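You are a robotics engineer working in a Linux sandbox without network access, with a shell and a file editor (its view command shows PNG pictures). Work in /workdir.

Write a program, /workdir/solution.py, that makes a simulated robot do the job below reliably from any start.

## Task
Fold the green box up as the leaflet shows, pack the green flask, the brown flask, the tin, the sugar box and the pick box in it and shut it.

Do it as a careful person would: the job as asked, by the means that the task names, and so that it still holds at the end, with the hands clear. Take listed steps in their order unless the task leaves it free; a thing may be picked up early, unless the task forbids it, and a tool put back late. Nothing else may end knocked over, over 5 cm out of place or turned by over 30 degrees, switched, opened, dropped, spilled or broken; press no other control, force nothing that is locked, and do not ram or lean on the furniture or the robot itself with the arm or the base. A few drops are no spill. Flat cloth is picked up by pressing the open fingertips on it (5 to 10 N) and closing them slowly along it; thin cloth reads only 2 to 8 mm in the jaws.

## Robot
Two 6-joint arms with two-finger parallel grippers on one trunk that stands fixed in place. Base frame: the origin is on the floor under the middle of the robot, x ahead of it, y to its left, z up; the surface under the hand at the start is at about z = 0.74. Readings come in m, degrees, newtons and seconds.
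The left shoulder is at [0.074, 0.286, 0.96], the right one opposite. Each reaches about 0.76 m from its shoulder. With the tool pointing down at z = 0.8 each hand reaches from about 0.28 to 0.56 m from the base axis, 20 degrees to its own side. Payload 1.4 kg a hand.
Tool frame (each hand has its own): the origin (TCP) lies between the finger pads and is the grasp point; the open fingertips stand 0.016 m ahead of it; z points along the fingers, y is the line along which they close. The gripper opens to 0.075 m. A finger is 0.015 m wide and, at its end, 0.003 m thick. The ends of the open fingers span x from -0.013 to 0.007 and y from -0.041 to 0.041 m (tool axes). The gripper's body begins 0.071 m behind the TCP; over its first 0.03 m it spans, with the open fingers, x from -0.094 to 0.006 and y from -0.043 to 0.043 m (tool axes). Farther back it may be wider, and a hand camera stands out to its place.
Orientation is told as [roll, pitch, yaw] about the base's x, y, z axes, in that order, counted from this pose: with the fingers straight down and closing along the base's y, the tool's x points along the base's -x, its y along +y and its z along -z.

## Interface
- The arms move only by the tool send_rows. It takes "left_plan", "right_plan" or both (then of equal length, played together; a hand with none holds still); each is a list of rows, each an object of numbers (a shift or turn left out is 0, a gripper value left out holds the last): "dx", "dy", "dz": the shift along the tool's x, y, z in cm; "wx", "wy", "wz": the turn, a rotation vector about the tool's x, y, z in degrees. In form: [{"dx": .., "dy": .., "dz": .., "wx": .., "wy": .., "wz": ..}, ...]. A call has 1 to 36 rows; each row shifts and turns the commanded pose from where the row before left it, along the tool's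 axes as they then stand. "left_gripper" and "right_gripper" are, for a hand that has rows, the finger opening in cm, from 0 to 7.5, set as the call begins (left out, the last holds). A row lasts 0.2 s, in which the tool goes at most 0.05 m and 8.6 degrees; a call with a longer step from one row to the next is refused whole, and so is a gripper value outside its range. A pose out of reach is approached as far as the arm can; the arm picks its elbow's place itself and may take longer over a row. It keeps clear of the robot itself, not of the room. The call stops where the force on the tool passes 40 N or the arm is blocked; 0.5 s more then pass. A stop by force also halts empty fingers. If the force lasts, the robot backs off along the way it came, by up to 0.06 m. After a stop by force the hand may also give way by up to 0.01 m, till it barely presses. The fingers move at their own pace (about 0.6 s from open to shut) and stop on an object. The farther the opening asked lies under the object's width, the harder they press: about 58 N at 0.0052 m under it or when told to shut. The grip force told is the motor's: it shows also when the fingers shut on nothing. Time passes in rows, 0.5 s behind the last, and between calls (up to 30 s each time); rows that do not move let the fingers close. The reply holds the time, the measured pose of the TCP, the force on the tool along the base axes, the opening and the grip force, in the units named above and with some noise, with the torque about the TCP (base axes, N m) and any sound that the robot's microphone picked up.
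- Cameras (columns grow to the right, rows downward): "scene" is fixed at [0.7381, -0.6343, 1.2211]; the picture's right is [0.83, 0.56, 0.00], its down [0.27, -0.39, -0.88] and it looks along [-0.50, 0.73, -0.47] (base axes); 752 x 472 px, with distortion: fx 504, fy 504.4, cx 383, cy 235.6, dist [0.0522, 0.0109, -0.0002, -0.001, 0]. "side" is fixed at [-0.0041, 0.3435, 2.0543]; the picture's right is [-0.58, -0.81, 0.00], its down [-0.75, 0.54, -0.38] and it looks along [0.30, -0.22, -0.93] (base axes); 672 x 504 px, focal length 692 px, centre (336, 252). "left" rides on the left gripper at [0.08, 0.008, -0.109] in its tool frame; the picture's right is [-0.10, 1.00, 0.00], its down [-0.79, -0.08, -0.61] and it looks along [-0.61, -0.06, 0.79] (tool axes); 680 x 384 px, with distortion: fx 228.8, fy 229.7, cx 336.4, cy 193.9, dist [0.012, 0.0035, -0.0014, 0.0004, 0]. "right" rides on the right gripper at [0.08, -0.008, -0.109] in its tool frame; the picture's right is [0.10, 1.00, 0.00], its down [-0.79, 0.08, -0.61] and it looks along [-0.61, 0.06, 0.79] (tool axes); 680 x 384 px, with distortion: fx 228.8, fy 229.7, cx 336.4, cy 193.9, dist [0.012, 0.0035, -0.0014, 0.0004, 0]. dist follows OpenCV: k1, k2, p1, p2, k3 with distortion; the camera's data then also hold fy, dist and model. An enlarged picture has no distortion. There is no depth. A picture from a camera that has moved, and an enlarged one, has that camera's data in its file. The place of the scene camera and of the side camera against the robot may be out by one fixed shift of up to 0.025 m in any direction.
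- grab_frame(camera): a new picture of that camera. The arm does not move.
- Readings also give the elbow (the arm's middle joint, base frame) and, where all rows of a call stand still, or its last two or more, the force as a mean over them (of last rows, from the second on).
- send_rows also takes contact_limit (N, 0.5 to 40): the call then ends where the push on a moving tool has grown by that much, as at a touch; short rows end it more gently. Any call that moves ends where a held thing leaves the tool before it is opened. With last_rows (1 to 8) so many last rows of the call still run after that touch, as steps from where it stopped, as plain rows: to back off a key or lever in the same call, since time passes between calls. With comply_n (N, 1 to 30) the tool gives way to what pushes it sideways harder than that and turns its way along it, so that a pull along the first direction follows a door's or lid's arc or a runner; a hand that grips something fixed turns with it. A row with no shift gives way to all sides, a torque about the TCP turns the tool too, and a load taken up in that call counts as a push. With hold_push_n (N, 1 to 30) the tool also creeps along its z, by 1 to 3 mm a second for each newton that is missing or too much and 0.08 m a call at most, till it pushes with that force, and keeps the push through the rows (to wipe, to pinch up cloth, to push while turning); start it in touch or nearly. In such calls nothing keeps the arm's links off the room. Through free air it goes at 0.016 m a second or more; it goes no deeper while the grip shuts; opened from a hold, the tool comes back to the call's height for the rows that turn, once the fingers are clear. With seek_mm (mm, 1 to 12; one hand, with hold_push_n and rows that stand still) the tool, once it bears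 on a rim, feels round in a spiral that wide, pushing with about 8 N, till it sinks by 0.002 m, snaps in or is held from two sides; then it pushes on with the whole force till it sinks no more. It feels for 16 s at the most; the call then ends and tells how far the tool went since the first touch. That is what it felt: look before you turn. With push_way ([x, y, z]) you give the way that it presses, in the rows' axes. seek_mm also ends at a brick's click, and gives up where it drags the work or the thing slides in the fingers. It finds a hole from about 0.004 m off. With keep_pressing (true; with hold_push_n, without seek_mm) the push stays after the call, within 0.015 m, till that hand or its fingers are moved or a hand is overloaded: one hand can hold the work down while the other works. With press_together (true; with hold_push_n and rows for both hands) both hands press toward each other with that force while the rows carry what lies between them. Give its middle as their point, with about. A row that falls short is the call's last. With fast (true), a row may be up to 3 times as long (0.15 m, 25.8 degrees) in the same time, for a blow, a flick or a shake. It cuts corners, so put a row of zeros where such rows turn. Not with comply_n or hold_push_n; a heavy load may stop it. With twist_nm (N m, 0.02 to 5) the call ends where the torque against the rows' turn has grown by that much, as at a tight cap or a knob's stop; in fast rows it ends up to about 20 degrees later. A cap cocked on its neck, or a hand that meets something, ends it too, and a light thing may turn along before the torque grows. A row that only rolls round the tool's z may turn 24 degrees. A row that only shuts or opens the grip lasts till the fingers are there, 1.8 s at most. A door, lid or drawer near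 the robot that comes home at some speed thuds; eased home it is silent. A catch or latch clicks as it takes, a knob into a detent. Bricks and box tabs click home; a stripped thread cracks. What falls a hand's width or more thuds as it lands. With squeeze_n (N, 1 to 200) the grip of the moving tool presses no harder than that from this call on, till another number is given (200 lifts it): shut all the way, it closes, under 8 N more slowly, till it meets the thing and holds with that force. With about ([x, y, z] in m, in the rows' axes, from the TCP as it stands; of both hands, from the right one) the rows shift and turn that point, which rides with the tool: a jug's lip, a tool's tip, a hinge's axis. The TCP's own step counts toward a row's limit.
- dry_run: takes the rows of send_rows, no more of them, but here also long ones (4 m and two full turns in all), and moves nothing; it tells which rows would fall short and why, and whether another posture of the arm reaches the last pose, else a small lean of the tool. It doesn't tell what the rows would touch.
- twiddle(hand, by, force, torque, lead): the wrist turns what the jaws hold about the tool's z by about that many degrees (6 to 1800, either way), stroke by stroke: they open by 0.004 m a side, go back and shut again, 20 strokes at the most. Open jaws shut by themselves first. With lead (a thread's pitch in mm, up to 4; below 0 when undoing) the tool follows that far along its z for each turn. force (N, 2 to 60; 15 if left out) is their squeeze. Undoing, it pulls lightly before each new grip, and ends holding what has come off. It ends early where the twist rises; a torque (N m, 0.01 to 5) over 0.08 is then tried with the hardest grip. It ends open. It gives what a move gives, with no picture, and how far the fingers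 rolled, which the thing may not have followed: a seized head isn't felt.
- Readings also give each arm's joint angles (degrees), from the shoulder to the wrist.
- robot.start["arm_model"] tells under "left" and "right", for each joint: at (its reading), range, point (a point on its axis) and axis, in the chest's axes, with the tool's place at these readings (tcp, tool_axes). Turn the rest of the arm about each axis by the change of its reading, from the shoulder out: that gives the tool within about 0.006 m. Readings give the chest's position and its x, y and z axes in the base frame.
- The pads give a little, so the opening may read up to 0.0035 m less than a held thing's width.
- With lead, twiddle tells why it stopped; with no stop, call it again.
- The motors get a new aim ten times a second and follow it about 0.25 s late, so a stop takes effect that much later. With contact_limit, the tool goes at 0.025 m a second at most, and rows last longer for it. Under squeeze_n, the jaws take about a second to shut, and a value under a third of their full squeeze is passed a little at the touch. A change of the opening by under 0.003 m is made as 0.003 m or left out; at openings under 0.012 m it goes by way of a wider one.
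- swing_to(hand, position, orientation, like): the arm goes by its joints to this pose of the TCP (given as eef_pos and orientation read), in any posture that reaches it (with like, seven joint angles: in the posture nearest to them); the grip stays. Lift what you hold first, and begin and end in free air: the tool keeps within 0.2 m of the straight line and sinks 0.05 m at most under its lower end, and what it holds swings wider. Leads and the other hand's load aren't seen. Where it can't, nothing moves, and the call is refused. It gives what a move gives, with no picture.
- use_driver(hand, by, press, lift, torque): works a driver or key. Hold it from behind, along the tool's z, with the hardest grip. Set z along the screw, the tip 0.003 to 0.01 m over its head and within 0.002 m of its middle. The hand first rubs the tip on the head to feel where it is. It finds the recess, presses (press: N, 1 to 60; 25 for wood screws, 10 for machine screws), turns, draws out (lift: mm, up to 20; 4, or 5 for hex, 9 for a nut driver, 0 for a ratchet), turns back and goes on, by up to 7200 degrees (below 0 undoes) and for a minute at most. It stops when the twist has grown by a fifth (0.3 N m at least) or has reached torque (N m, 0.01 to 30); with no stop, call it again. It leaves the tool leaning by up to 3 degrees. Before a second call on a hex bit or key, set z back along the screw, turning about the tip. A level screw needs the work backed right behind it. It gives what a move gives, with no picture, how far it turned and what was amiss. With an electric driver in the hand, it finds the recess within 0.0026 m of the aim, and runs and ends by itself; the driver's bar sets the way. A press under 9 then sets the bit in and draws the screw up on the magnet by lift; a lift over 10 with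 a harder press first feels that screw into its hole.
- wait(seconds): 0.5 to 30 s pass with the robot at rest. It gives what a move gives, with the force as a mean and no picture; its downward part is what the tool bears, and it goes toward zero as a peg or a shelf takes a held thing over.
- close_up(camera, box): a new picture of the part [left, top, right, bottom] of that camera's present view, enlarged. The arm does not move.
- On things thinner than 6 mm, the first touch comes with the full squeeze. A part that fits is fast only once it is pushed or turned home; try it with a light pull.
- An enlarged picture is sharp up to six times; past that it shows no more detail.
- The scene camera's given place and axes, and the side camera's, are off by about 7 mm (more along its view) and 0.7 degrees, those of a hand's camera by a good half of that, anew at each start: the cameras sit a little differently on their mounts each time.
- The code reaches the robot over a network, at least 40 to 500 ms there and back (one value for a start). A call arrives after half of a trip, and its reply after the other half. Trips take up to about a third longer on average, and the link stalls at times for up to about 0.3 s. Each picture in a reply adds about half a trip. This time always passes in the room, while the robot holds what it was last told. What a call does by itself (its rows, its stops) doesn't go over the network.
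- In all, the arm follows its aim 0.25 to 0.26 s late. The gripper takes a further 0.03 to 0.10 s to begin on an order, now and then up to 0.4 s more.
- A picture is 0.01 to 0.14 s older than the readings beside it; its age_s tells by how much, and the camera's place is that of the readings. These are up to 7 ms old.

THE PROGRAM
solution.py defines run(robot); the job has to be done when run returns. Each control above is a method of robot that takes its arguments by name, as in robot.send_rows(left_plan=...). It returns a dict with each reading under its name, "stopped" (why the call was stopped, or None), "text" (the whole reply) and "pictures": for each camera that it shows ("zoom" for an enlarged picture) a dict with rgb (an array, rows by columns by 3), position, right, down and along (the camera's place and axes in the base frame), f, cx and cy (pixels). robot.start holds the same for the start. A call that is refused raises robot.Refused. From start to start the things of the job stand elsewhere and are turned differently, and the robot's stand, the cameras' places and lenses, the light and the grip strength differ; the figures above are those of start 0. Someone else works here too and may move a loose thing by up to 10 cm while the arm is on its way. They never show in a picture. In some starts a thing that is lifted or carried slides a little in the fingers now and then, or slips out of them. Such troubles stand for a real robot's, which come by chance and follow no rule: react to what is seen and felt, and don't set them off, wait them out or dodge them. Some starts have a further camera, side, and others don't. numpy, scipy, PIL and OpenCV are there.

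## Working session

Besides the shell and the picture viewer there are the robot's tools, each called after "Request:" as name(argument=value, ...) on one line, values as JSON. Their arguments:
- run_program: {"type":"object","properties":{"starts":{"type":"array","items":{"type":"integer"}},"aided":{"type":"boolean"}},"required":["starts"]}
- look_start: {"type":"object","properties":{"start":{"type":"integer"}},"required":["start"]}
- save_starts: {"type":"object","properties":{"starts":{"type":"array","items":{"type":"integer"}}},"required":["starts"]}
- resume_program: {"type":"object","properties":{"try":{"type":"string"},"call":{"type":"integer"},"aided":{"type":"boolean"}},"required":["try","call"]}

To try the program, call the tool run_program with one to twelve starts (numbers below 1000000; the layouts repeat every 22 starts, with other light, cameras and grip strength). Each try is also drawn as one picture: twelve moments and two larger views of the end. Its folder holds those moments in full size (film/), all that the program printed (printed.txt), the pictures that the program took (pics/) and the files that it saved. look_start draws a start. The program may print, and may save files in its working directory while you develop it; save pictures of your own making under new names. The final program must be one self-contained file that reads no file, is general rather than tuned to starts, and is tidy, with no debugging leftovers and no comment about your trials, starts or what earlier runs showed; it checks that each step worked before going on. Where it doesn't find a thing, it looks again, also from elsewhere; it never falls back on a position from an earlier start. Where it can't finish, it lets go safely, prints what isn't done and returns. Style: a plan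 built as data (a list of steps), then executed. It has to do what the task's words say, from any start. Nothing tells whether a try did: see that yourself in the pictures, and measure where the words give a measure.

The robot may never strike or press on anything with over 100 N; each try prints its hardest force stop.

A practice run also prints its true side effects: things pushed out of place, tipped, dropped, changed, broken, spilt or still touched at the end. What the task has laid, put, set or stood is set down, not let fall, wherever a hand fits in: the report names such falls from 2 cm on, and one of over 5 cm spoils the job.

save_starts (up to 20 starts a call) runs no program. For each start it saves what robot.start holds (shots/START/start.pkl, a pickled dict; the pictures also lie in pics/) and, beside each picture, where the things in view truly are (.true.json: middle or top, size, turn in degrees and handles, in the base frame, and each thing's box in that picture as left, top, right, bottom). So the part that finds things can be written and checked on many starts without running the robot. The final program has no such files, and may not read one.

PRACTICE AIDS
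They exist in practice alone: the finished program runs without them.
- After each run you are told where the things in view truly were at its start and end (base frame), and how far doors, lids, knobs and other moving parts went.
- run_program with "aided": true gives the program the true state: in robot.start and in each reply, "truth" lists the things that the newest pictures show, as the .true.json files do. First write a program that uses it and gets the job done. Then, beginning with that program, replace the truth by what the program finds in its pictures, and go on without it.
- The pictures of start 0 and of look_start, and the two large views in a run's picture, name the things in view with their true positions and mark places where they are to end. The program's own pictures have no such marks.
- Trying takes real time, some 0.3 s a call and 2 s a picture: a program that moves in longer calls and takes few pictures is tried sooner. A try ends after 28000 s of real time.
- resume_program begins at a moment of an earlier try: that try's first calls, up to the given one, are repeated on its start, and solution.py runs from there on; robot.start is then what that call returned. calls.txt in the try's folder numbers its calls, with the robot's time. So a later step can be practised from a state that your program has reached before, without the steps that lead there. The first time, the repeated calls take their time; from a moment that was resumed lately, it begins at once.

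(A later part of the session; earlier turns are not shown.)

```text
Trying to shut the lid: the lid is not down
far=84 near=85 top=2 FFE=84 NFE=86 NBE=85 FBE=83 top=55 top=67 front=90 NBE=98 FBE=96 FW=87 NW=91 flap=79 back=26 back=43 lid=8 back=88 lid=92 calls 655 sim 1555 real 1652

start 41: the program ran to its end; ended at 1620 s after 633 calls; force stops 0; side effects: none; picture: runs/100_start41/film.png
truly, at the start (base frame, m): green box middle [0.464, 0.143, 0.741], turned 178.0 degrees; green flask middle [0.367, -0.294, 0.758], turned -89.0 degrees; green box inside top [0.464, 0.141, 0.743], turned 178.0 degrees; brown flask middle [0.291, -0.296, 0.758], turned -89.0 degrees; tin middle [0.502, -0.246, 0.757], turned -89.0 degrees; sugar box middle [0.505, -0.336, 0.758], turned -89.0 degrees; pick box middle [0.436, -0.293, 0.757], turned -89.0 degrees; green box right back ear middle [0.328, 0.039, 0.741], turned to 0.0 degrees (shut 90.0, open 0.0); green box right lid wing middle [0.336, -0.068, 0.741], turned to 0.0 degrees (shut 90.0, open 0.0); green box right side middle [0.331, 0.147, 0.741], turned to 0.0 degrees (shut 90.0, open 0.0); green box back wall middle [0.461, 0.035, 0.741], turned to -0.0 degrees (shut 90.0, open 0.0); kit goods board middle [0.398, -0.294, 0.744], turned -89.0 degrees; green box lid middle [0.458, -0.068, 0.741], turned to 0.0 degrees (shut 90.0, open 0.0); green box lid flap middle [0.456, -0.167, 0.741], turned to 0.0 degrees (shut 90.0, open 0.0); green box right front ear middle [0.334, 0.254, 0.741], turned to -0.0 degrees (shut 90.0, open 0.0); green box front wall middle [0.467, 0.251, 0.741], turned to -0.0 degrees (shut 90.0, open 0.0)
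truly, at the end (base frame, m): green box middle [0.402, 0.263, 0.741], turned 180.0 degrees; green flask middle [0.474, 0.271, 0.753], turned -89.0 degrees; green box inside top [0.402, 0.261, 0.743], turned 180.0 degrees; brown flask middle [0.423, 0.27, 0.753], turned 87.0 degrees; tin middle [0.364, 0.296, 0.752], turned -177.0 degrees; sugar box middle [0.363, 0.228, 0.753], turned -92.0 degrees; pick box middle [0.316, 0.259, 0.752], turned -90.0 degrees; kit goods board middle [0.398, -0.294, 0.744], turned -89.0 degrees; green box right front ear middle [0.325, 0.342, 0.768], turned to 89.6 degrees (shut 90.0, open 0.0); green box wall top middle [0.403, 0.342, 0.794], turned to 94.8 degrees (shut 90.0, open 0.0); green box front wall middle [0.403, 0.345, 0.768], turned to 89.5 degrees (shut 90.0, open 0.0); green box inner wall middle [0.403, 0.338, 0.768], turned to 84.4 degrees (shut 90.0, open 0.0); green box lid flap middle [0.403, 0.334, 0.767], turned to 87.4 degrees (shut 90.0, open 0.0); green box right side middle [0.295, 0.264, 0.768], turned to 89.9 degrees (shut 90.0, open 0.0); green box right lid wing middle [0.299, 0.261, 0.771], turned to 88.1 degrees (shut 90.0, open 0.0); green box lid middle [0.402, 0.258, 0.792], turned to 92.6 degrees (shut 90.0, open 0.0)
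truly, parts that move: green box right back ear turns from 90 (shut) to 0 (open) degrees: 0 at the start, -23.4 to 160.2 on the way, 90.4 at the end; green box right lid wing turns from 90 (shut) to 0 (open) degrees: 0 at the start, 0 to 145.8 on the way, 88.1 at the end; green box right side turns from 90 (shut) to 0 (open) degrees: 0 at the start, 0 to 145.7 on the way, 89.9 at the end; green box back wall turns from 90 (shut) to 0 (open) degrees: -0 at the start, -0.4 to 90.6 on the way, 89.4 at the end; green box lid turns from 90 (shut) to 0 (open) degrees: 0 at the start, -0.7 to 93.3 on the way, 92.6 at the end; green box lid flap turns from 90 (shut) to 0 (open) degrees: 0 at the start, -0.1 to 121.4 on the way, 87.4 at the end; green box right front ear turns from 90 (shut) to 0 (open) degrees: -0 at the start, -23.2 to 146.7 on the way, 89.6 at the end; green box front wall turns from 90 (shut) to 0 (open) degrees: -0 at the start, -0.1 to 90.9 on the way, 89.5 at the end
far=86 near=86 top=9 FFE=84 NFE=86 NBE=86 FBE=85 top=59 top=73 front=90 NBE=96 FBE=96 FW=87 NW=87 flap=72 back=26 back=43 lid=9 back=89 lid=93 calls 633 sim 1620 real 1739

start 43: the program ran to its end; ended at 1473 s after 611 calls; force stops 0; side effects: none; picture: runs/100_start43/film.png
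truly, at the start (base frame, m): green box middle [0.446, 0.202, 0.741], turned 180.0 degrees; green flask middle [0.516, -0.304, 0.758], turned 109.0 degrees; green box inside top [0.446, 0.2, 0.743], turned 180.0 degrees; brown flask middle [0.588, -0.279, 0.758], turned 109.0 degrees; tin middle [0.402, -0.39, 0.757], turned 109.0 degrees; sugar box middle [0.373, -0.305, 0.758], turned 109.0 degrees; pick box middle [0.451, -0.326, 0.757], turned 109.0 degrees; green box right lid wing middle [0.322, -0.012, 0.741], turned to 0.0 degrees (shut 90.0, open 0.0); green box right back ear middle [0.312, 0.095, 0.741], turned to 0.0 degrees (shut 90.0, open 0.0); green box lid middle [0.445, -0.009, 0.741], turned to 0.0 degrees (shut 90.0, open 0.0); green box right side middle [0.312, 0.203, 0.741], turned to 0.0 degrees (shut 90.0, open 0.0); green box back wall middle [0.445, 0.094, 0.741], turned to -0.0 degrees (shut 90.0, open 0.0); green box lid flap middle [0.444, -0.108, 0.741], turned to 0.0 degrees (shut 90.0, open 0.0); green box right front ear middle [0.313, 0.31, 0.741], turned to -0.0 degrees (shut 90.0, open 0.0); green box left lid wing middle [0.567, -0.013, 0.741], turned to 0.0 degrees (shut 90.0, open 0.0); green box left back ear middle [0.578, 0.094, 0.741], turned to 0.0 degrees (shut 90.0, open 0.0)
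truly, at the end (base frame, m): green box middle [0.429, 0.281, 0.741], turned -180.0 degrees; green flask middle [0.496, 0.281, 0.753], turned 90.0 degrees; green box inside top [0.429, 0.279, 0.743], turned -180.0 degrees; brown flask middle [0.45, 0.281, 0.753], turned 85.0 degrees; tin middle [0.398, 0.314, 0.752], turned 20.0 degrees; sugar box middle [0.398, 0.249, 0.753], turned 88.0 degrees; pick box middle [0.354, 0.278, 0.752], turned 90.0 degrees; green box right front ear middle [0.351, 0.359, 0.768], turned to 89.6 degrees (shut 90.0, open 0.0); green box wall top middle [0.428, 0.36, 0.794], turned to 91.6 degrees (shut 90.0, open 0.0); green box front wall middle [0.428, 0.363, 0.768], turned to 89.5 degrees (shut 90.0, open 0.0); green box lid flap middle [0.428, 0.351, 0.773], turned to 87.6 degrees (shut 90.0, open 0.0); green box inner wall middle [0.428, 0.356, 0.768], turned to 87.7 degrees (shut 90.0, open 0.0); kit goods board middle [0.487, -0.313, 0.744], turned 109.0 degrees; green box right lid wing middle [0.326, 0.277, 0.774], turned to 88.3 degrees (shut 90.0, open 0.0); green box right side middle [0.322, 0.281, 0.768], turned to 89.5 degrees (shut 90.0, open 0.0); green box lid middle [0.429, 0.274, 0.795], turned to 92.1 degrees (shut 90.0, open 0.0)
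truly, parts that move: green box right lid wing turns from 90 (shut) to 0 (open) degrees: 0 at the start, 0 to 148.7 on the way, 88.3 at the end; green box right back ear turns from 90 (shut) to 0 (open) degrees: 0 at the start, -20.9 to 160.2 on the way, 90.2 at the end; green box lid turns from 90 (shut) to 0 (open) degrees: 0 at the start, -0.8 to 92.8 on the way, 92.1 at the end; green box right side turns from 90 (shut) to 0 (open) degrees: 0 at the start, 0 to 144.9 on the way, 89.5 at the end; green box back wall turns from 90 (shut) to 0 (open) degrees: -0 at the start, -0.2 to 90.6 on the way, 87.7 at the end; green box lid flap turns from 90 (shut) to 0 (open) degrees: 0 at the start, -0.1 to 129.2 on the way, 87.6 at the end; green box right front ear turns from 90 (shut) to 0 (open) degrees: -0 at the start, -20.7 to 148.8 on the way, 89.6 at the end; green box left lid wing turns from 90 (shut) to 0 (open) degrees: 0 at the start, -0.1 to 141.2 on the way, 88 at the end
far=84 near=86 top=4 FFE=84 NFE=86 NBE=84 FBE=84 top=55 top=68 front=90 NBE=95 FBE=96 FW=84 NW=88 flap=76 back=27 back=42 lid=7 back=88 lid=92 calls 611 sim 1473 real 1593

start 35: the program ran to its end; ended at 1607 s after 671 calls; force stops 0; side effects: none; picture: runs/100_start35/film.png
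truly, at the start (base frame, m): green box middle [0.485, 0.259, 0.741], turned 178.0 degrees; green flask middle [0.484, -0.258, 0.758], turned -75.0 degrees; green box inside top [0.485, 0.257, 0.743], turned 178.0 degrees; brown flask middle [0.411, -0.278, 0.758], turned -75.0 degrees; tin middle [0.604, -0.181, 0.757], turned -75.0 degrees; sugar box middle [0.628, -0.268, 0.758], turned -75.0 degrees; pick box middle [0.551, -0.241, 0.757], turned -75.0 degrees; green box right lid wing middle [0.356, 0.048, 0.741], turned to 0.0 degrees (shut 90.0, open 0.0); green box right back ear middle [0.349, 0.156, 0.741], turned to 0.0 degrees (shut 90.0, open 0.0); green box right side middle [0.352, 0.263, 0.741], turned to 0.0 degrees (shut 90.0, open 0.0); green box lid middle [0.478, 0.048, 0.741], turned to 0.0 degrees (shut 90.0, open 0.0); green box back wall middle [0.482, 0.15, 0.741], turned to -0.0 degrees (shut 90.0, open 0.0); green box lid flap middle [0.475, -0.051, 0.741], turned to 0.0 degrees (shut 90.0, open 0.0); green box right front ear middle [0.356, 0.371, 0.741], turned to -0.0 degrees (shut 90.0, open 0.0); kit goods board middle [0.514, -0.251, 0.744], turned -75.0 degrees; green box left lid wing middle [0.601, 0.04, 0.741], turned to 0.0 degrees (shut 90.0, open 0.0)
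truly, at the end (base frame, m): green box middle [0.426, 0.27, 0.741], turned 180.0 degrees; green flask middle [0.493, 0.275, 0.753], turned -90.0 degrees; green box inside top [0.426, 0.268, 0.743], turned 180.0 degrees; brown flask middle [0.443, 0.274, 0.753], turned -92.0 degrees; tin middle [0.394, 0.24, 0.752], turned -166.0 degrees; sugar box middle [0.393, 0.308, 0.753], turned -90.0 degrees; pick box middle [0.35, 0.276, 0.752], turned -90.0 degrees; green box right front ear middle [0.349, 0.348, 0.768], turned to 89.6 degrees (shut 90.0, open 0.0); green box wall top middle [0.426, 0.348, 0.794], turned to 93.3 degrees (shut 90.0, open 0.0); green box front wall middle [0.426, 0.351, 0.768], turned to 89.5 degrees (shut 90.0, open 0.0); green box lid flap middle [0.426, 0.34, 0.774], turned to 87.9 degrees (shut 90.0, open 0.0); green box inner wall middle [0.426, 0.344, 0.768], turned to 85.9 degrees (shut 90.0, open 0.0); green box right lid wing middle [0.324, 0.266, 0.775], turned to 88.0 degrees (shut 90.0, open 0.0); green box right side middle [0.32, 0.27, 0.768], turned to 89.8 degrees (shut 90.0, open 0.0); kit goods board middle [0.514, -0.251, 0.744], turned -75.0 degrees; green box lid middle [0.426, 0.262, 0.795], turned to 91.8 degrees (shut 90.0, open 0.0)
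truly, parts that move: green box right lid wing turns from 90 (shut) to 0 (open) degrees: 0 at the start, 0 to 146.8 on the way, 88 at the end; green box right back ear turns from 90 (shut) to 0 (open) degrees: 0 at the start, -17.9 to 160.1 on the way, 89.8 at the end; green box right side turns from 90 (shut) to 0 (open) degrees: 0 at the start, 0 to 143.9 on the way, 89.8 at the end; green box lid turns from 90 (shut) to 0 (open) degrees: 0 at the start, -0.8 to 94.4 on the way, 91.8 at the end; green box back wall turns from 90 (shut) to 0 (open) degrees: -0 at the start, -0.1 to 90.6 on the way, 87.6 at the end; green box lid flap turns from 90 (shut) to 0 (open) degrees: 0 at the start, -0.1 to 136.8 on the way, 87.9 at the end; green box right front ear turns from 90 (shut) to 0 (open) degrees: -0 at the start, -17.6 to 145.1 on the way, 89.6 at the end; green box left lid wing turns from 90 (shut) to 0 (open) degrees: 0 at the start, -0.1 to 147 on the way, 87.3 at the end
Trying to shut the lid: the lid is not down
Trying to shut the lid: the lid is not down
far=83 near=86 top=6 FFE=84 NFE=85 NBE=86 FBE=84 top=55 top=70 front=90 NBE=95 FBE=95 FW=87 NW=87 flap=81 back=26 back=43 lid=9 back=88 lid=92 calls 671 sim 1607 real 1700

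start 22: the program ran to its end; ended at 1470 s after 564 calls; force stops 0; side effects: none; picture: runs/100_start22/film.png
truly, at the start (base frame, m): green box middle [0.371, 0.251, 0.741], turned -179.0 degrees; green flask middle [0.387, -0.256, 0.758], turned -86.0 degrees; green box inside top [0.371, 0.249, 0.743], turned -179.0 degrees; brown flask middle [0.311, -0.262, 0.758], turned -86.0 degrees; tin middle [0.519, -0.201, 0.757], turned -86.0 degrees; sugar box middle [0.526, -0.291, 0.758], turned -86.0 degrees; pick box middle [0.456, -0.251, 0.757], turned -86.0 degrees; green box lid middle [0.373, 0.04, 0.741], turned to 0.0 degrees (shut 90.0, open 0.0); green box back wall middle [0.372, 0.143, 0.741], turned to -0.0 degrees (shut 90.0, open 0.0); green box right lid wing middle [0.251, 0.035, 0.741], turned to 0.0 degrees (shut 90.0, open 0.0); green box right back ear middle [0.239, 0.142, 0.741], turned to 0.0 degrees (shut 90.0, open 0.0); green box lid flap middle [0.374, -0.059, 0.741], turned to 0.0 degrees (shut 90.0, open 0.0); green box left lid wing middle [0.496, 0.038, 0.741], turned to 0.0 degrees (shut 90.0, open 0.0); green box right side middle [0.238, 0.25, 0.741], turned to 0.0 degrees (shut 90.0, open 0.0); green box left back ear middle [0.505, 0.145, 0.741], turned to 0.0 degrees (shut 90.0, open 0.0); kit goods board middle [0.418, -0.254, 0.744], turned -86.0 degrees
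truly, at the end (base frame, m): green box middle [0.393, 0.268, 0.741], turned -179.0 degrees; green flask middle [0.457, 0.268, 0.753], turned 90.0 degrees; green box inside top [0.393, 0.267, 0.743], turned -179.0 degrees; brown flask middle [0.413, 0.263, 0.753], turned 86.0 degrees; tin middle [0.36, 0.302, 0.752], turned -173.0 degrees; sugar box middle [0.362, 0.235, 0.753], turned -92.0 degrees; pick box middle [0.318, 0.266, 0.752], turned -89.0 degrees; green box wall top middle [0.392, 0.347, 0.794], turned to 91.8 degrees (shut 90.0, open 0.0); green box right front ear middle [0.314, 0.346, 0.768], turned to 89.6 degrees (shut 90.0, open 0.0); green box front wall middle [0.391, 0.35, 0.768], turned to 89.5 degrees (shut 90.0, open 0.0); green box lid flap middle [0.392, 0.339, 0.773], turned to 87.8 degrees (shut 90.0, open 0.0); green box inner wall middle [0.392, 0.343, 0.768], turned to 87.4 degrees (shut 90.0, open 0.0); kit goods board middle [0.418, -0.254, 0.744], turned -86.0 degrees; green box right lid wing middle [0.291, 0.263, 0.774], turned to 90.5 degrees (shut 90.0, open 0.0); green box lid middle [0.393, 0.261, 0.795], turned to 91.9 degrees (shut 90.0, open 0.0); green box right side middle [0.286, 0.267, 0.768], turned to 89.6 degrees (shut 90.0, open 0.0)
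truly, parts that move: green box lid turns from 90 (shut) to 0 (open) degrees: 0 at the start, -0.9 to 93.7 on the way, 91.9 at the end; green box back wall turns from 90 (shut) to 0 (open) degrees: -0 at the start, -0.2 to 90.6 on the way, 87.8 at the end; green box right lid wing turns from 90 (shut) to 0 (open) degrees: 0 at the start, 0 to 152.9 on the way, 90.5 at the end; green box right back ear turns from 90 (shut) to 0 (open) degrees: 0 at the start, -19.2 to 160.2 on the way, 91.4 at the end; green box lid flap turns from 90 (shut) to 0 (open) degrees: 0 at the start, 0 to 130.1 on the way, 87.8 at the end; green box left lid wing turns from 90 (shut) to 0 (open) degrees: 0 at the start, 0 to 156.8 on the way, 93 at the end; green box right side turns from 90 (shut) to 0 (open) degrees: 0 at the start, 0 to 143.9 on the way, 89.6 at the end; green box left back ear turns from 90 (shut) to 0 (open) degrees: 0 at the start, -19.4 to 161.8 on the way, 94.6 at the end
far=85 near=85 top=5 FFE=84 NFE=86 NBE=86 FBE=84 top=58 top=69 front=90 NBE=96 FBE=96 FW=94 NW=91 flap=77 back=28 back=43 lid=8 back=88 lid=92 calls 564 sim 1470 real 1572

start 23: the program ran to its end; ended at 1912 s after 802 calls; force stops 0; side effects: none; picture: runs/100_start23/film.png
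truly, at the start (base frame, m): green box middle [0.437, 0.349, 0.741], turned 171.0 degrees; green flask middle [0.524, -0.191, 0.758], turned 76.0 degrees; green box inside top [0.437, 0.347, 0.743], turned 171.0 degrees; brown flask middle [0.598, -0.209, 0.758], turned 76.0 degrees; tin middle [0.381, -0.201, 0.757], turned 76.0 degrees; sugar box middle [0.403, -0.113, 0.758], turned 76.0 degrees; pick box middle [0.457, -0.173, 0.757], turned 76.0 degrees; green box right lid wing middle [0.282, 0.157, 0.741], turned to 0.0 degrees (shut 90.0, open 0.0); green box lid flap middle [0.388, 0.043, 0.741], turned to 0.0 degrees (shut 90.0, open 0.0); green box lid middle [0.403, 0.141, 0.741], turned to 0.0 degrees (shut 90.0, open 0.0); green box right back ear middle [0.289, 0.264, 0.741], turned to 0.0 degrees (shut 90.0, open 0.0); green box back wall middle [0.42, 0.242, 0.741], turned to -0.0 degrees (shut 90.0, open 0.0); green box left lid wing middle [0.524, 0.118, 0.741], turned to 0.0 degrees (shut 90.0, open 0.0); green box left back ear middle [0.551, 0.222, 0.741], turned to 0.0 degrees (shut 90.0, open 0.0); green box right side middle [0.306, 0.371, 0.741], turned to 0.0 degrees (shut 90.0, open 0.0); kit goods board middle [0.494, -0.182, 0.744], turned 76.0 degrees
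truly, at the end (base frame, m): green box middle [0.42, 0.274, 0.741], turned 176.0 degrees; green flask middle [0.488, 0.281, 0.753], turned -94.0 degrees; green box inside top [0.42, 0.273, 0.743], turned 176.0 degrees; brown flask middle [0.442, 0.284, 0.753], turned -97.0 degrees; tin middle [0.389, 0.248, 0.752], turned -14.0 degrees; sugar box middle [0.393, 0.317, 0.753], turned -91.0 degrees; pick box middle [0.347, 0.287, 0.752], turned -93.0 degrees; green box right front ear middle [0.348, 0.358, 0.768], turned to 89.6 degrees (shut 90.0, open 0.0); green box wall top middle [0.426, 0.353, 0.794], turned to 93.6 degrees (shut 90.0, open 0.0); green box front wall middle [0.426, 0.356, 0.768], turned to 89.5 degrees (shut 90.0, open 0.0); green box inner wall middle [0.425, 0.349, 0.768], turned to 85.6 degrees (shut 90.0, open 0.0); green box right side middle [0.314, 0.282, 0.768], turned to 89.6 degrees (shut 90.0, open 0.0); green box lid flap middle [0.416, 0.215, 0.94], turned to 57.2 degrees (shut 90.0, open 0.0); green box right lid wing middle [0.313, 0.205, 0.856], turned to 88.2 degrees (shut 90.0, open 0.0); kit goods board middle [0.494, -0.182, 0.744], turned 76.0 degrees; green box left front ear middle [0.503, 0.347, 0.768], turned to 89.6 degrees (shut 90.0, open 0.0)
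truly, parts that move: green box right lid wing turns from 90 (shut) to 0 (open) degrees: 0 at the start, 0 to 148.6 on the way, 88.2 at the end; green box lid flap turns from 90 (shut) to 0 (open) degrees: 0 at the start, 0 to 121.2 on the way, 57.2 at the end; green box lid turns from 90 (shut) to 0 (open) degrees: 0 at the start, -0.8 to 86.8 on the way, 51.5 at the end; green box right back ear turns from 90 (shut) to 0 (open) degrees: 0 at the start, -15.9 to 159.6 on the way, 89.2 at the end; green box back wall turns from 90 (shut) to 0 (open) degrees: -0 at the start, -0.2 to 90.7 on the way, 51.4 at the end; green box left lid wing turns from 90 (shut) to 0 (open) degrees: 0 at the start, 0 to 162.7 on the way, 95.7 at the end; green box left back ear turns from 90 (shut) to 0 (open) degrees: 0 at the start, -21 to 162.4 on the way, 88.8 at the end; green box right side turns from 90 (shut) to 0 (open) degrees: 0 at the start, 0 to 143.1 on the way, 89.6 at the end
Trying to shut the lid: the lid is not down
Trying to shut the lid: the lid is not down
Trying to shut the lid: the lid is not down
Trying to shut the lid: the lid is not down
Trying to shut the lid: the lid is not down
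GAVE UP at 24
far=85 near=85 top=6 FFE=87 NFE=85 NBE=86 FBE=83 top=56 top=69 front=90 NBE=95 FBE=96 FW=97 NW=88 flap=71 back=28 back=42 lid=7 back=51 lid=52 calls 802 sim 1912 real 2017

start 24: the program ran to its end; ended at 1571 s after 569 calls; force stops 0; side effects: none; picture: runs/100_start24/film.png
truly, at the start (base frame, m): green box middle [0.402, 0.261, 0.741], turned -168.0 degrees; green flask middle [0.377, -0.189, 0.758], turned -90.0 degrees; green box inside top [0.403, 0.259, 0.743], turned -168.0 degrees; brown flask middle [0.301, -0.189, 0.758], turned -90.0 degrees; tin middle [0.513, -0.145, 0.757], turned -90.0 degrees; sugar box middle [0.513, -0.235, 0.758], turned -90.0 degrees; pick box middle [0.446, -0.19, 0.757], turned -90.0 degrees; green box right back ear middle [0.295, 0.127, 0.741], turned to 0.0 degrees (shut 90.0, open 0.0); green box right lid wing middle [0.328, 0.025, 0.741], turned to 0.0 degrees (shut 90.0, open 0.0); green box back wall middle [0.425, 0.155, 0.741], turned to -0.0 degrees (shut 90.0, open 0.0); green box lid middle [0.447, 0.054, 0.741], turned to 0.0 degrees (shut 90.0, open 0.0); green box right side middle [0.272, 0.232, 0.741], turned to 0.0 degrees (shut 90.0, open 0.0); green box lid flap middle [0.468, -0.042, 0.741], turned to 0.0 degrees (shut 90.0, open 0.0); green box left lid wing middle [0.568, 0.077, 0.741], turned to 0.0 degrees (shut 90.0, open 0.0); green box left back ear middle [0.555, 0.184, 0.741], turned to 0.0 degrees (shut 90.0, open 0.0); green box right front ear middle [0.249, 0.337, 0.741], turned to -0.0 degrees (shut 90.0, open 0.0)
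truly, at the end (base frame, m): green box middle [0.409, 0.26, 0.741], turned -180.0 degrees; green flask middle [0.474, 0.259, 0.753], turned 91.0 degrees; green box inside top [0.409, 0.259, 0.743], turned -180.0 degrees; brown flask middle [0.427, 0.26, 0.753], turned 88.0 degrees; tin middle [0.375, 0.298, 0.752], turned -179.0 degrees; sugar box middle [0.376, 0.232, 0.753], turned 91.0 degrees; pick box middle [0.332, 0.267, 0.752], turned 91.0 degrees; green box right front ear middle [0.331, 0.339, 0.768], turned to 89.6 degrees (shut 90.0, open 0.0); green box wall top middle [0.409, 0.339, 0.794], turned to 91.7 degrees (shut 90.0, open 0.0); green box front wall middle [0.409, 0.342, 0.768], turned to 89.5 degrees (shut 90.0, open 0.0); green box inner wall middle [0.409, 0.335, 0.768], turned to 87.6 degrees (shut 90.0, open 0.0); green box lid flap middle [0.409, 0.331, 0.771], turned to 87.1 degrees (shut 90.0, open 0.0); kit goods board middle [0.408, -0.19, 0.744], turned -90.0 degrees; green box right lid wing middle [0.308, 0.257, 0.773], turned to 94.3 degrees (shut 90.0, open 0.0); green box right side middle [0.302, 0.26, 0.768], turned to 89.7 degrees (shut 90.0, open 0.0); green box lid middle [0.409, 0.253, 0.794], turned to 92.7 degrees (shut 90.0, open 0.0)
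truly, parts that move: green box right back ear turns from 90 (shut) to 0 (open) degrees: 0 at the start, -21.6 to 158.3 on the way, 90.4 at the end; green box right lid wing turns from 90 (shut) to 0 (open) degrees: 0 at the start, 0 to 160.6 on the way, 94.3 at the end; green box back wall turns from 90 (shut) to 0 (open) degrees: -0 at the start, -0.5 to 90.6 on the way, 87.7 at the end; green box lid turns from 90 (shut) to 0 (open) degrees: 0 at the start, -0.8 to 94.3 on the way, 92.7 at the end; green box right side turns from 90 (shut) to 0 (open) degrees: 0 at the start, 0 to 145.3 on the way, 89.7 at the end; green box lid flap turns from 90 (shut) to 0 (open) degrees: 0 at the start, 0 to 120.2 on the way, 87.1 at the end; green box left lid wing turns from 90 (shut) to 0 (open) degrees: 0 at the start, 0 to 159.3 on the way, 94.3 at the end; green box left back ear turns from 90 (shut) to 0 (open) degrees: 0 at the start, -25.6 to 163.4 on the way, 95.7 at the end
far=87 near=86 top=1 FFE=84 NFE=85 NBE=85 FBE=84 top=57 top=68 front=90 NBE=94 FBE=97 FW=95 NW=95 flap=71 back=27 back=43 lid=8 back=88 lid=93 calls 569 sim 1571 real 1699

start 26: the program ran to its end; ended at 1598 s after 599 calls; force stops 0; side effects: none; picture: runs/100_start26/film.png
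truly, at the start (base frame, m): green box middle [0.366, 0.305, 0.741], turned 168.0 degrees; green flask middle [0.525, -0.222, 0.758], turned 115.0 degrees; green box inside top [0.365, 0.303, 0.743], turned 168.0 degrees; brown flask middle [0.594, -0.19, 0.758], turned 115.0 degrees; tin middle [0.42, -0.319, 0.757], turned 115.0 degrees; sugar box middle [0.383, -0.238, 0.758], turned 115.0 degrees; pick box middle [0.462, -0.25, 0.757], turned 115.0 degrees; green box lid middle [0.32, 0.099, 0.741], turned to 0.0 degrees (shut 90.0, open 0.0); green box right lid wing middle [0.2, 0.122, 0.741], turned to 0.0 degrees (shut 90.0, open 0.0); green box lid flap middle [0.299, 0.002, 0.741], turned to 0.0 degrees (shut 90.0, open 0.0); kit goods board middle [0.497, -0.234, 0.744], turned 115.0 degrees; green box back wall middle [0.342, 0.199, 0.741], turned to -0.0 degrees (shut 90.0, open 0.0); green box right back ear middle [0.213, 0.229, 0.741], turned to 0.0 degrees (shut 90.0, open 0.0); green box left lid wing middle [0.439, 0.069, 0.741], turned to 0.0 degrees (shut 90.0, open 0.0); green box left back ear middle [0.472, 0.171, 0.741], turned to 0.0 degrees (shut 90.0, open 0.0); green box right side middle [0.236, 0.334, 0.741], turned to 0.0 degrees (shut 90.0, open 0.0)
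truly, at the end (base frame, m): green box middle [0.391, 0.268, 0.741], turned 179.0 degrees; green flask middle [0.457, 0.266, 0.753], turned 87.0 degrees; green box inside top [0.391, 0.266, 0.743], turned 179.0 degrees; brown flask middle [0.412, 0.27, 0.753], turned -96.0 degrees; tin middle [0.36, 0.24, 0.752], turned 26.0 degrees; sugar box middle [0.361, 0.305, 0.753], turned 93.0 degrees; pick box middle [0.316, 0.273, 0.752], turned 90.0 degrees; green box wall top middle [0.391, 0.347, 0.794], turned to 93.8 degrees (shut 90.0, open 0.0); green box right front ear middle [0.314, 0.347, 0.768], turned to 89.6 degrees (shut 90.0, open 0.0); green box front wall middle [0.391, 0.35, 0.768], turned to 89.5 degrees (shut 90.0, open 0.0); green box lid flap middle [0.391, 0.338, 0.773], turned to 87.5 degrees (shut 90.0, open 0.0); green box inner wall middle [0.391, 0.343, 0.768], turned to 85.4 degrees (shut 90.0, open 0.0); green box right lid wing middle [0.288, 0.265, 0.774], turned to 88.4 degrees (shut 90.0, open 0.0); green box right side middle [0.284, 0.269, 0.768], turned to 89.7 degrees (shut 90.0, open 0.0); green box lid middle [0.39, 0.261, 0.795], turned to 92.2 degrees (shut 90.0, open 0.0); green box left front ear middle [0.469, 0.346, 0.768], turned to 89.6 degrees (shut 90.0, open 0.0)
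truly, parts that move: green box lid turns from 90 (shut) to 0 (open) degrees: 0 at the start, -0.7 to 93.7 on the way, 92.2 at the end; green box right lid wing turns from 90 (shut) to 0 (open) degrees: 0 at the start, 0 to 149.5 on the way, 88.4 at the end; green box lid flap turns from 90 (shut) to 0 (open) degrees: 0 at the start, 0 to 125.5 on the way, 87.5 at the end; green box back wall turns from 90 (shut) to 0 (open) degrees: -0 at the start, -0.1 to 90.6 on the way, 87.6 at the end; green box right back ear turns from 90 (shut) to 0 (open) degrees: 0 at the start, -20 to 164.6 on the way, 89.6 at the end; green box left lid wing turns from 90 (shut) to 0 (open) degrees: 0 at the start, 0 to 147.6 on the way, 88.1 at the end; green box left back ear turns from 90 (shut) to 0 (open) degrees: 0 at the start, -24.1 to 161.2 on the way, 94.5 at the end; green box right side turns from 90 (shut) to 0 (open) degrees: 0 at the start, 0 to 144.3 on the way, 89.7 at the end
Trying to fold the far wing in: right hand out of reach, approached as far as the arm can: row 5 (row 5: the arm would meet the robot's body; short by 0.039 m and 6.0 degrees)
far=86 near=85 top=3 FFE=85 NFE=86 NBE=87 FBE=85 top=54 top=70 front=90 NBE=98 FBE=96 FW=88 NW=89 flap=74 back=27 back=43 lid=9 back=88 lid=92 calls 599 sim 1598 real 1728

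start 28: the program ran to its end; ended at 1681 s after 670 calls; force stops 1, the hardest at 40 N; side effects: none; picture: runs/100_start28/film.png
truly, at the start (base frame, m): green box middle [0.463, 0.338, 0.741], turned 177.0 degrees; green flask middle [0.427, -0.089, 0.758], turned -90.0 degrees; green box inside top [0.463, 0.337, 0.743], turned 177.0 degrees; brown flask middle [0.351, -0.089, 0.758], turned -90.0 degrees; tin middle [0.563, -0.045, 0.757], turned -90.0 degrees; sugar box middle [0.563, -0.135, 0.758], turned -90.0 degrees; pick box middle [0.496, -0.09, 0.757], turned -90.0 degrees; green box right back ear middle [0.325, 0.237, 0.741], turned to 0.0 degrees (shut 90.0, open 0.0); green box right lid wing middle [0.331, 0.13, 0.741], turned to 0.0 degrees (shut 90.0, open 0.0); green box back wall middle [0.458, 0.23, 0.741], turned to -0.0 degrees (shut 90.0, open 0.0); green box right side middle [0.33, 0.345, 0.741], turned to 0.0 degrees (shut 90.0, open 0.0); green box lid middle [0.453, 0.127, 0.741], turned to 0.0 degrees (shut 90.0, open 0.0); green box lid flap middle [0.449, 0.029, 0.741], turned to 0.0 degrees (shut 90.0, open 0.0); green box right front ear middle [0.335, 0.452, 0.741], turned to -0.0 degrees (shut 90.0, open 0.0); green box left back ear middle [0.591, 0.225, 0.741], turned to 0.0 degrees (shut 90.0, open 0.0); green box left lid wing middle [0.576, 0.118, 0.741], turned to 0.0 degrees (shut 90.0, open 0.0)
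truly, at the end (base frame, m): green box middle [0.426, 0.273, 0.741], turned -180.0 degrees; green box inside top [0.426, 0.271, 0.743], turned -180.0 degrees; brown flask middle [0.441, 0.265, 0.753], turned 92.0 degrees; tin middle [0.394, 0.307, 0.752], turned 150.0 degrees; green box right front ear middle [0.349, 0.351, 0.768], turned to 89.6 degrees (shut 90.0, open 0.0); green box wall top middle [0.426, 0.351, 0.794], turned to 93.8 degrees (shut 90.0, open 0.0); green box front wall middle [0.426, 0.354, 0.768], turned to 89.5 degrees (shut 90.0, open 0.0); green box inner wall middle [0.426, 0.347, 0.768], turned to 85.6 degrees (shut 90.0, open 0.0); green box lid flap middle [0.426, 0.343, 0.768], turned to 85.5 degrees (shut 90.0, open 0.0); green box right side middle [0.32, 0.272, 0.768], turned to 89.8 degrees (shut 90.0, open 0.0); green box right lid wing middle [0.324, 0.268, 0.772], turned to 88.1 degrees (shut 90.0, open 0.0); green box lid middle [0.426, 0.265, 0.792], turned to 94.1 degrees (shut 90.0, open 0.0); green box left front ear middle [0.503, 0.351, 0.768], turned to 89.6 degrees (shut 90.0, open 0.0); green box right back ear middle [0.349, 0.194, 0.768], turned to 89.5 degrees (shut 90.0, open 0.0); kit goods board middle [0.458, -0.09, 0.744], turned -90.0 degrees; green box left lid wing middle [0.529, 0.269, 0.772], turned to 88.2 degrees (shut 90.0, open 0.0)
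truly, parts that move: green box right back ear turns from 90 (shut) to 0 (open) degrees: 0 at the start, -20.7 to 170.8 on the way, 89.5 at the end; green box right lid wing turns from 90 (shut) to 0 (open) degrees: 0 at the start, 0 to 147.3 on the way, 88.1 at the end; green box back wall turns from 90 (shut) to 0 (open) degrees: -0 at the start, -0.3 to 90.6 on the way, 87.7 at the end; green box right side turns from 90 (shut) to 0 (open) degrees: 0 at the start, 0 to 145.1 on the way, 89.8 at the end; green box lid turns from 90 (shut) to 0 (open) degrees: 0 at the start, -0.9 to 94.5 on the way, 94.1 at the end; green box lid flap turns from 90 (shut) to 0 (open) degrees: 0 at the start, -0.1 to 115.2 on the way, 85.5 at the end; green box right front ear turns from 90 (shut) to 0 (open) degrees: -0 at the start, -20.5 to 147.7 on the way, 89.6 at the end; green box left back ear turns from 90 (shut) to 0 (open) degrees: 0 at the start, -27.4 to 161.5 on the way, 94.4 at the end
Trying to find the blank and calibrate the arms: stopped in row 10 (left hand): the force on the tool passed its limit at 40 N (the readings are from after the stop); the commanded pose is now the measured one
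far=87 near=86 top=6 FFE=86 NFE=86 NBE=86 FBE=84 top=56 top=70 front=90 NBE=101 FBE=96 FW=89 NW=88 flap=68 back=26 back=43 lid=8 back=88 lid=94 calls 670 sim 1681 real 1790

start 30: the program ran to its end; ended at 1522 s after 615 calls; force stops 0; side effects: none; picture: runs/100_start30/film.png
truly, at the start (base frame, m): green box middle [0.434, 0.259, 0.741], turned -168.0 degrees; green flask middle [0.47, -0.28, 0.758], turned 101.0 degrees; green box inside top [0.435, 0.258, 0.743], turned -168.0 degrees; brown flask middle [0.545, -0.265, 0.758], turned 101.0 degrees; tin middle [0.346, -0.35, 0.757], turned 101.0 degrees; sugar box middle [0.328, -0.262, 0.758], turned 101.0 degrees; pick box middle [0.403, -0.293, 0.757], turned 101.0 degrees; green box right back ear middle [0.326, 0.127, 0.741], turned to 0.0 degrees (shut 90.0, open 0.0); green box right lid wing middle [0.358, 0.024, 0.741], turned to 0.0 degrees (shut 90.0, open 0.0); green box right side middle [0.304, 0.232, 0.741], turned to 0.0 degrees (shut 90.0, open 0.0); green box lid middle [0.477, 0.052, 0.741], turned to 0.0 degrees (shut 90.0, open 0.0); green box back wall middle [0.456, 0.153, 0.741], turned to -0.0 degrees (shut 90.0, open 0.0); green box lid flap middle [0.497, -0.044, 0.741], turned to 0.0 degrees (shut 90.0, open 0.0); green box right front ear middle [0.282, 0.338, 0.741], turned to -0.0 degrees (shut 90.0, open 0.0); green box left lid wing middle [0.598, 0.074, 0.741], turned to 0.0 degrees (shut 90.0, open 0.0); kit goods board middle [0.44, -0.285, 0.744], turned 101.0 degrees
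truly, at the end (base frame, m): green box middle [0.415, 0.286, 0.741], turned -180.0 degrees; green flask middle [0.48, 0.287, 0.753], turned 90.0 degrees; green box inside top [0.415, 0.285, 0.743], turned -180.0 degrees; brown flask middle [0.433, 0.285, 0.753], turned 90.0 degrees; tin middle [0.384, 0.315, 0.752], turned 11.0 degrees; sugar box middle [0.387, 0.254, 0.753], turned 87.0 degrees; pick box middle [0.34, 0.282, 0.752], turned 90.0 degrees; green box right front ear middle [0.337, 0.364, 0.768], turned to 89.6 degrees (shut 90.0, open 0.0); green box wall top middle [0.415, 0.365, 0.794], turned to 91.3 degrees (shut 90.0, open 0.0); green box front wall middle [0.414, 0.368, 0.768], turned to 89.5 degrees (shut 90.0, open 0.0); kit goods board middle [0.44, -0.285, 0.744], turned 101.0 degrees; green box lid flap middle [0.415, 0.357, 0.773], turned to 87.7 degrees (shut 90.0, open 0.0); green box inner wall middle [0.415, 0.361, 0.768], turned to 87.9 degrees (shut 90.0, open 0.0); green box right lid wing middle [0.313, 0.282, 0.774], turned to 89.4 degrees (shut 90.0, open 0.0); green box right side middle [0.308, 0.286, 0.768], turned to 89.6 degrees (shut 90.0, open 0.0); green box lid middle [0.415, 0.279, 0.795], turned to 92.0 degrees (shut 90.0, open 0.0)
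truly, parts that move: green box right back ear turns from 90 (shut) to 0 (open) degrees: 0 at the start, -21.6 to 160.4 on the way, 90.9 at the end; green box right lid wing turns from 90 (shut) to 0 (open) degrees: 0 at the start, 0 to 150.8 on the way, 89.4 at the end; green box right side turns from 90 (shut) to 0 (open) degrees: 0 at the start, 0 to 145.4 on the way, 89.6 at the end; green box lid turns from 90 (shut) to 0 (open) degrees: 0 at the start, -0.7 to 93.9 on the way, 92 at the end; green box back wall turns from 90 (shut) to 0 (open) degrees: -0 at the start, -0.7 to 90.6 on the way, 87.8 at the end; green box lid flap turns from 90 (shut) to 0 (open) degrees: 0 at the start, -0.1 to 130.9 on the way, 87.7 at the end; green box right front ear turns from 90 (shut) to 0 (open) degrees: -0 at the start, -21.4 to 146.6 on the way, 89.6 at the end; green box left lid wing turns from 90 (shut) to 0 (open) degrees: 0 at the start, 0 to 143.5 on the way, 88 at the end
far=83 near=86 top=4 FFE=84 NFE=86 NBE=85 FBE=83 top=55 top=67 front=90 NBE=96 FBE=96 FW=85 NW=90 flap=78 back=27 back=43 lid=8 back=88 lid=92 calls 615 sim 1522 real 1614
```

```bash
cd /workdir && for s in 23 35 40; do echo "== $s"; awk '/STEP 24 /{p=1} p' runs/100_start$s/trace.txt | grep -v "park\|anchor\|settle\|back_off\|approach L \|survey L " | cut -c1-125 | head -$([ $s = 23 ] && echo 48 || echo 30); done
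```

```text
== 23
627 run STEP 24 shut the lid
629 approach LOOK n114 s0.85 c0.97 k1 B 405 276 1 box -1 3 -0  
632 tuck_flap L 2 90 27 e 2 3 2 F 0 -1 -1 w0/45 box -1 3 -0   
633 tuck_flap R -31 -234 122 e -1 -1 -1 F 0 -0 2 w0/45 box -1 3 -0   
634 tuck_flap R -24 -11 126 e 6 5 14 F -0 -0 -1 w0/46 box -1 5 -1 lid=44 back=91  
635 tuck_flap L 1 112 111 e 1 -0 1 F 0 0 0 w0/45 box -2 5 -1 lid=64  
636 tuck_flap L 2 67 90 e 2 0 0 F -0 -3 -1 w0/44 box -2 3 -1 flap=93 lid=73 NBE=93 back=86  
637 tuck_flap L 2 59 92 e 2 -5 3 F -0 -3 -1 w0/44 box -2 -5 -2 flap=84 lid=77 NBE=90  
638 tuck_flap L 2 67 74 e 2 -4 21 F -1 -6 -8 w0/45 box -2 -7 -2 flap=76  
639 tuck_flap R -23 -3 67 e 7 -9 -5 F -1 2 -5 w0/46 box -2 -8 -2 flap=49 lid=87  
640 tuck_flap L -0 110 123 e -0 -0 3 F 0 -0 -0 w0/44 box -2 -8 -2 flap=47 lid=85 back=90  
641 shut_lid R -22 5 64 e 8 -3 6 F -1 1 -5 w0/45 box -2 -8 -2 flap=40  
642 shut_lid R -22 6 63 e 8 -3 6 F -1 0 -4 w0/45 box -2 -8 -2 flap=37  
643 shut_lid R -27 6 120 e 3 -3 3 F -1 -1 1 w0/46 box -2 -8 -3 flap=57 lid=65 back=84  
645 shut_lid R -92 -576 214 e -3 -2 5 F -0 1 -3 w0/45 box -2 -8 -2   
647 survey LOOK n210 s0.78 c0.85 k4 back:55~1.9/51 lid:47~2.0/51 B 406 267 -1 box -2 1 0  
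655 survey LOOK n200 s0.78 c0.84 k4 back:58~1.8/51 lid:44~1.9/51 B 404 266 -1 box -1 2 0  
657 approach LOOK n72 s0.59 c0.98 k1 B 400 266 -1 box 3 3 0  FBE=89
661 tuck_flap L -1 89 25 e -1 2 -0 F 0 -0 0 w0/45 box 3 3 0   
662 tuck_flap R -33 -128 98 e -3 1 -2 F -1 -2 2 w0/46 box 3 3 0   
663 tuck_flap R -28 -18 114 e 2 -3 1 F 0 2 -1 w0/45 box 4 5 -1 lid=59  
664 tuck_flap L 1 111 112 e 1 -1 2 F 0 1 1 w0/45 box 4 5 -1 lid=74 back=86  
665 tuck_flap L 3 66 84 e 3 -2 -1 F -0 -2 0 w0/45 box 3 -1 -1 flap=84 lid=77  
666 tuck_flap L 4 62 87 e 4 -3 3 F -1 -4 -1 w0/45 box 3 -4 -1   
667 tuck_flap L 6 72 62 e 6 2 8 F -1 -6 -3 w0/46 box 3 -4 -1 flap=91 lid=72  
668 tuck_flap R -28 -3 82 e 2 -10 10 F 2 6 -9 w0/45 box 3 -4 -1   
669 tuck_flap R -27 -4 81 e 3 -10 9 F 2 6 -12 w0/46 box 3 -3 -1   
670 tuck_flap R -27 -4 80 e 3 -11 8 F 2 7 -15 w0/45 box 3 -3 -1   
671 tuck_flap L 2 110 121 e 2 -0 1 F -0 0 1 w0/46 box 8 6 -4 NBE=99 back=91  
672 shut_lid R -20 14 82 e 10 6 24 F 1 3 -8 w0/46 box 10 12 -5 flap=88 NBE=96  
673 shut_lid R -20 15 82 e 10 6 24 F 0 3 -8 w0/45 box 11 13 -5   
674 shut_lid R -26 9 126 e 4 1 8 F -0 1 -1 w0/46 box 10 13 -5 flap=71 lid=60 NBE=90  
676 shut_lid R -61 -566 211 e -3 1 3 F 0 -0 -1 w0/45 box 11 13 -5   
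678 survey LOOK n231 s0.93 c0.81 k4 back:50~1.7/51 lid:131~8.4/52 B 411 277 -6 box 0 1 -0  
685 survey LOOK n223 s0.83 c0.85 k4 back:56~1.7/51 lid:47~1.8/52 B 412 277 -5 box -1 2 -0  
687 approach LOOK n86 s0.69 c0.96 k1 B 407 281 -5 box 5 -3 -1  
689 grip_front L -0 78 28 e -0 -1 2 F 0 0 -0 w35/0 box 5 -3 -1   
690 grip_front L 1 77 27 e 1 -1 1 F -0 0 0 w9/29 box 5 -2 -1   
691 carry_front L -2 77 28 e 4 0 2 F -0 -0 -2 w9/28 box 6 -1 2   
692 release_front L 6 79 90 e 6 0 4 F -0 -0 -1 w35/0 box 4 -1 -3   
695 survey LOOK n235 s0.80 c0.86 k1 B 413 279 -2 box 0 1 -1  
697 approach LOOK n73 s0.57 c0.97 k1 B 409 277 -2 box 3 3 -1  
699 tuck_flap L 0 89 25 e 0 2 -0 F -0 -1 -1 w0/45 box 3 3 -1   
700 tuck_flap R -32 -129 98 e -2 0 -1 F -1 -2 2 w0/46 box 3 3 -1   
701 tuck_flap R -29 -18 113 e 1 -3 0 F 0 2 -1 w0/45 box 4 6 -1 lid=59  
702 tuck_flap L 2 111 113 e 2 -1 3 F 0 1 1 w0/45 box 4 6 -1 lid=76 back=86  
703 tuck_flap L 3 67 84 e 3 -1 1 F -0 -3 -1 w0/45 box 4 -1 -2 flap=77 lid=78  
704 tuck_flap L 4 62 84 e 4 -2 2 F -1 -3 -0 w0/44 box 4 -5 -3   
== 35
600 run STEP 24 shut the lid
602 approach LOOK n139 s0.89 c0.97 k1 B 428 275 2 box -2 0 -1  
606 tuck_flap L -0 85 23 e -0 -2 -2 F -0 0 0 w0/43 box -2 -1 -1   
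607 tuck_flap R -34 -229 122 e -4 2 -2 F -0 -2 3 w0/39 box -2 -1 -1   
608 tuck_flap R -26 -8 129 e 4 7 16 F -0 -1 -1 w0/38 box -2 -2 -1 lid=45 back=91  
609 tuck_flap L 2 110 107 e 2 -2 -3 F -1 0 -0 w0/43 box -2 -2 -1 lid=64  
610 tuck_flap L -1 61 87 e -1 -6 -3 F -0 -1 1 w0/42 box -2 -2 -1 lid=70 back=87 flap=107  
611 tuck_flap L -1 55 86 e -1 -8 -3 F -0 -2 2 w0/42 box -2 -2 -1 flap=118  
612 tuck_flap L -1 60 51 e -1 -10 -2 F -0 -1 2 w0/42 box -2 -3 -1 lid=84  
613 tuck_flap R -30 -0 67 e 0 -7 -5 F -0 0 -4 w0/39 box -2 -3 -1 lid=86  
614 tuck_flap L 2 107 117 e 2 -3 -3 F -1 0 -0 w0/42 box -2 -3 -1 NBE=90 flap=108  
615 shut_lid R -27 7 63 e 3 -2 6 F -0 1 -4 w0/39 box -2 -3 -1 back=90 flap=111  
616 shut_lid R -27 7 64 e 3 -1 6 F -0 0 -4 w0/39 box -2 -3 -1   
617 shut_lid R -28 7 121 e 2 -2 3 F -1 -0 1 w0/39 box -2 -3 -1 lid=64 back=84 flap=82  
619 shut_lid R -118 -572 214 e -1 -1 6 F 0 0 -4 w0/39 box -1 -3 -1   
621 survey LOOK n274 s0.89 c0.89 k4 back:53~1.6/51 lid:49~1.6/50 B 429 271 2 box -3 0 -0  
629 survey LOOK n278 s0.91 c0.88 k4 back:57~1.4/51 lid:44~1.5/50 B 428 270 1 box -1 1 -0  
631 approach LOOK n92 s0.66 c0.96 k1 B 422 272 2 box 4 -0 -1  FBE=89
633 tuck_flap L 1 89 27 e 1 2 2 F 0 -1 -1 w0/43 box 4 -0 -1   
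634 tuck_flap R -33 -127 99 e -3 3 0 F -1 -2 1 w0/44 box 4 -0 -1   
635 tuck_flap R -28 -18 113 e 2 -3 -0 F -0 0 0 w0/43 box 4 3 -2 NBE=93 lid=58  
636 tuck_flap L 2 113 112 e 2 1 2 F -0 -0 -0 w0/44 box 4 3 -2 NBE=89 lid=73 back=86  
637 tuck_flap L -0 65 86 e -0 -3 -0 F 0 -3 -1 w0/43 box 3 -3 -2 lid=77 flap=90  
638 tuck_flap L 1 60 88 e 1 -4 3 F -0 -4 -1 w0/43 box 4 -6 -3   
639 tuck_flap L 3 70 59 e 3 -0 6 F -0 -5 -3 w0/43 box 4 -6 -3 lid=73 flap=97  
640 tuck_flap R -30 -5 79 e -0 -11 7 F 3 7 -8 w0/43 box 4 -5 -3   
641 tuck_flap R -32 -5 54 e -2 -12 -18 F 0 2 -8 w0/43 box 4 -6 -3 NBE=92 lid=92 flap=88  
642 tuck_flap L 2 111 121 e 2 1 1 F -0 -0 -1 w0/43 box 4 -6 -3 back=90  
643 shut_lid R -29 2 54 e 1 -6 -4 F 1 3 -6 w0/43 box 4 -6 -3   
644 shut_lid R -29 3 54 e 1 -5 -4 F 1 3 -6 w0/43 box 4 -6 -3   
== 40
612 run STEP 24 shut the lid
614 approach LOOK n126 s0.91 c0.97 k1 B 413 276 2 box 0 2 -0  
618 tuck_flap L 1 88 25 e 1 1 0 F -0 -1 -2 w0/45 box 0 2 -0   
619 tuck_flap R -34 -235 114 e -4 -2 -7 F -0 -1 2 w0/45 box 0 2 -0   
620 tuck_flap R -25 -8 128 e 5 7 15 F -0 -0 -2 w0/46 box -1 3 -0 lid=44 back=91  
621 tuck_flap L 2 111 109 e 2 -1 -1 F -1 -1 -2 w0/46 box -1 3 -0 lid=64  
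622 tuck_flap L 2 64 89 e 2 -3 -0 F -0 -3 -2 w0/45 box -1 3 -0 lid=70 flap=104 back=87  
623 tuck_flap L 2 58 87 e 2 -6 -1 F -0 -3 -1 w0/45 box -1 3 -0 NBE=93 flap=115  
624 tuck_flap L 1 62 52 e 1 -8 -1 F -0 -3 1 w0/46 box 0 1 -1 lid=85  
625 tuck_flap R -28 1 64 e 2 -6 -8 F -0 0 -5 w0/45 box 0 1 -1 lid=88  
626 tuck_flap L 2 111 120 e 2 1 -0 F -1 -1 -3 w0/45 box 0 1 -1 NBE=90 flap=112  
627 shut_lid R -27 7 62 e 3 -1 4 F 0 1 -5 w0/46 box 1 4 -1 lid=86 flap=114 back=90  
628 shut_lid R -27 8 62 e 3 -1 5 F 0 1 -5 w0/45 box 1 4 -1   
629 shut_lid R -28 7 116 e 2 -1 -2 F -0 0 -0 w0/46 box 1 4 -1 lid=82 flap=93 back=87  
631 shut_lid R -106 -576 209 e -2 -3 0 F 0 1 -0 w0/45 box 1 4 -1   
633 survey LOOK n242 s0.94 c0.79 k4 back:86~0.9/87 lid:82~1.1/82 B 415 281 1 box -2 -0 0  
640 survey LOOK n240 s0.92 c0.77 k4 back:87~0.9/87 lid:82~1.1/82 B 414 281 1 box -0 -1 0  
642 shut_lid R -38 3 95 e -8 4 0 F -1 -4 3 w0/45 box -0 -1 0   
643 shut_lid R -43 -2 53 e -13 -6 -13 F 0 -2 -5 w0/45 box -0 -1 0 lid=92 flap=88 back=90  
644 shut_lid R -43 2 48 e -13 -6 -9 F 2 3 -15 w0/45 box -0 -1 0   
645 shut_lid R -43 2 48 e -13 -6 -9 F 2 3 -14 w0/46 box -0 -1 0   
646 shut_lid R -32 13 124 e -2 4 6 F -0 -1 1 w0/45 box -0 -1 0   
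648 shut_lid R -90 -580 209 e 0 -0 1 F 0 0 -0 w0/45 box -0 -1 0   
650 survey LOOK n255 s0.94 c0.78 k4 back:86~0.9/88 lid:93~1.1/92 B 414 281 1 box -1 -0 0  
650 mark CK 25
```

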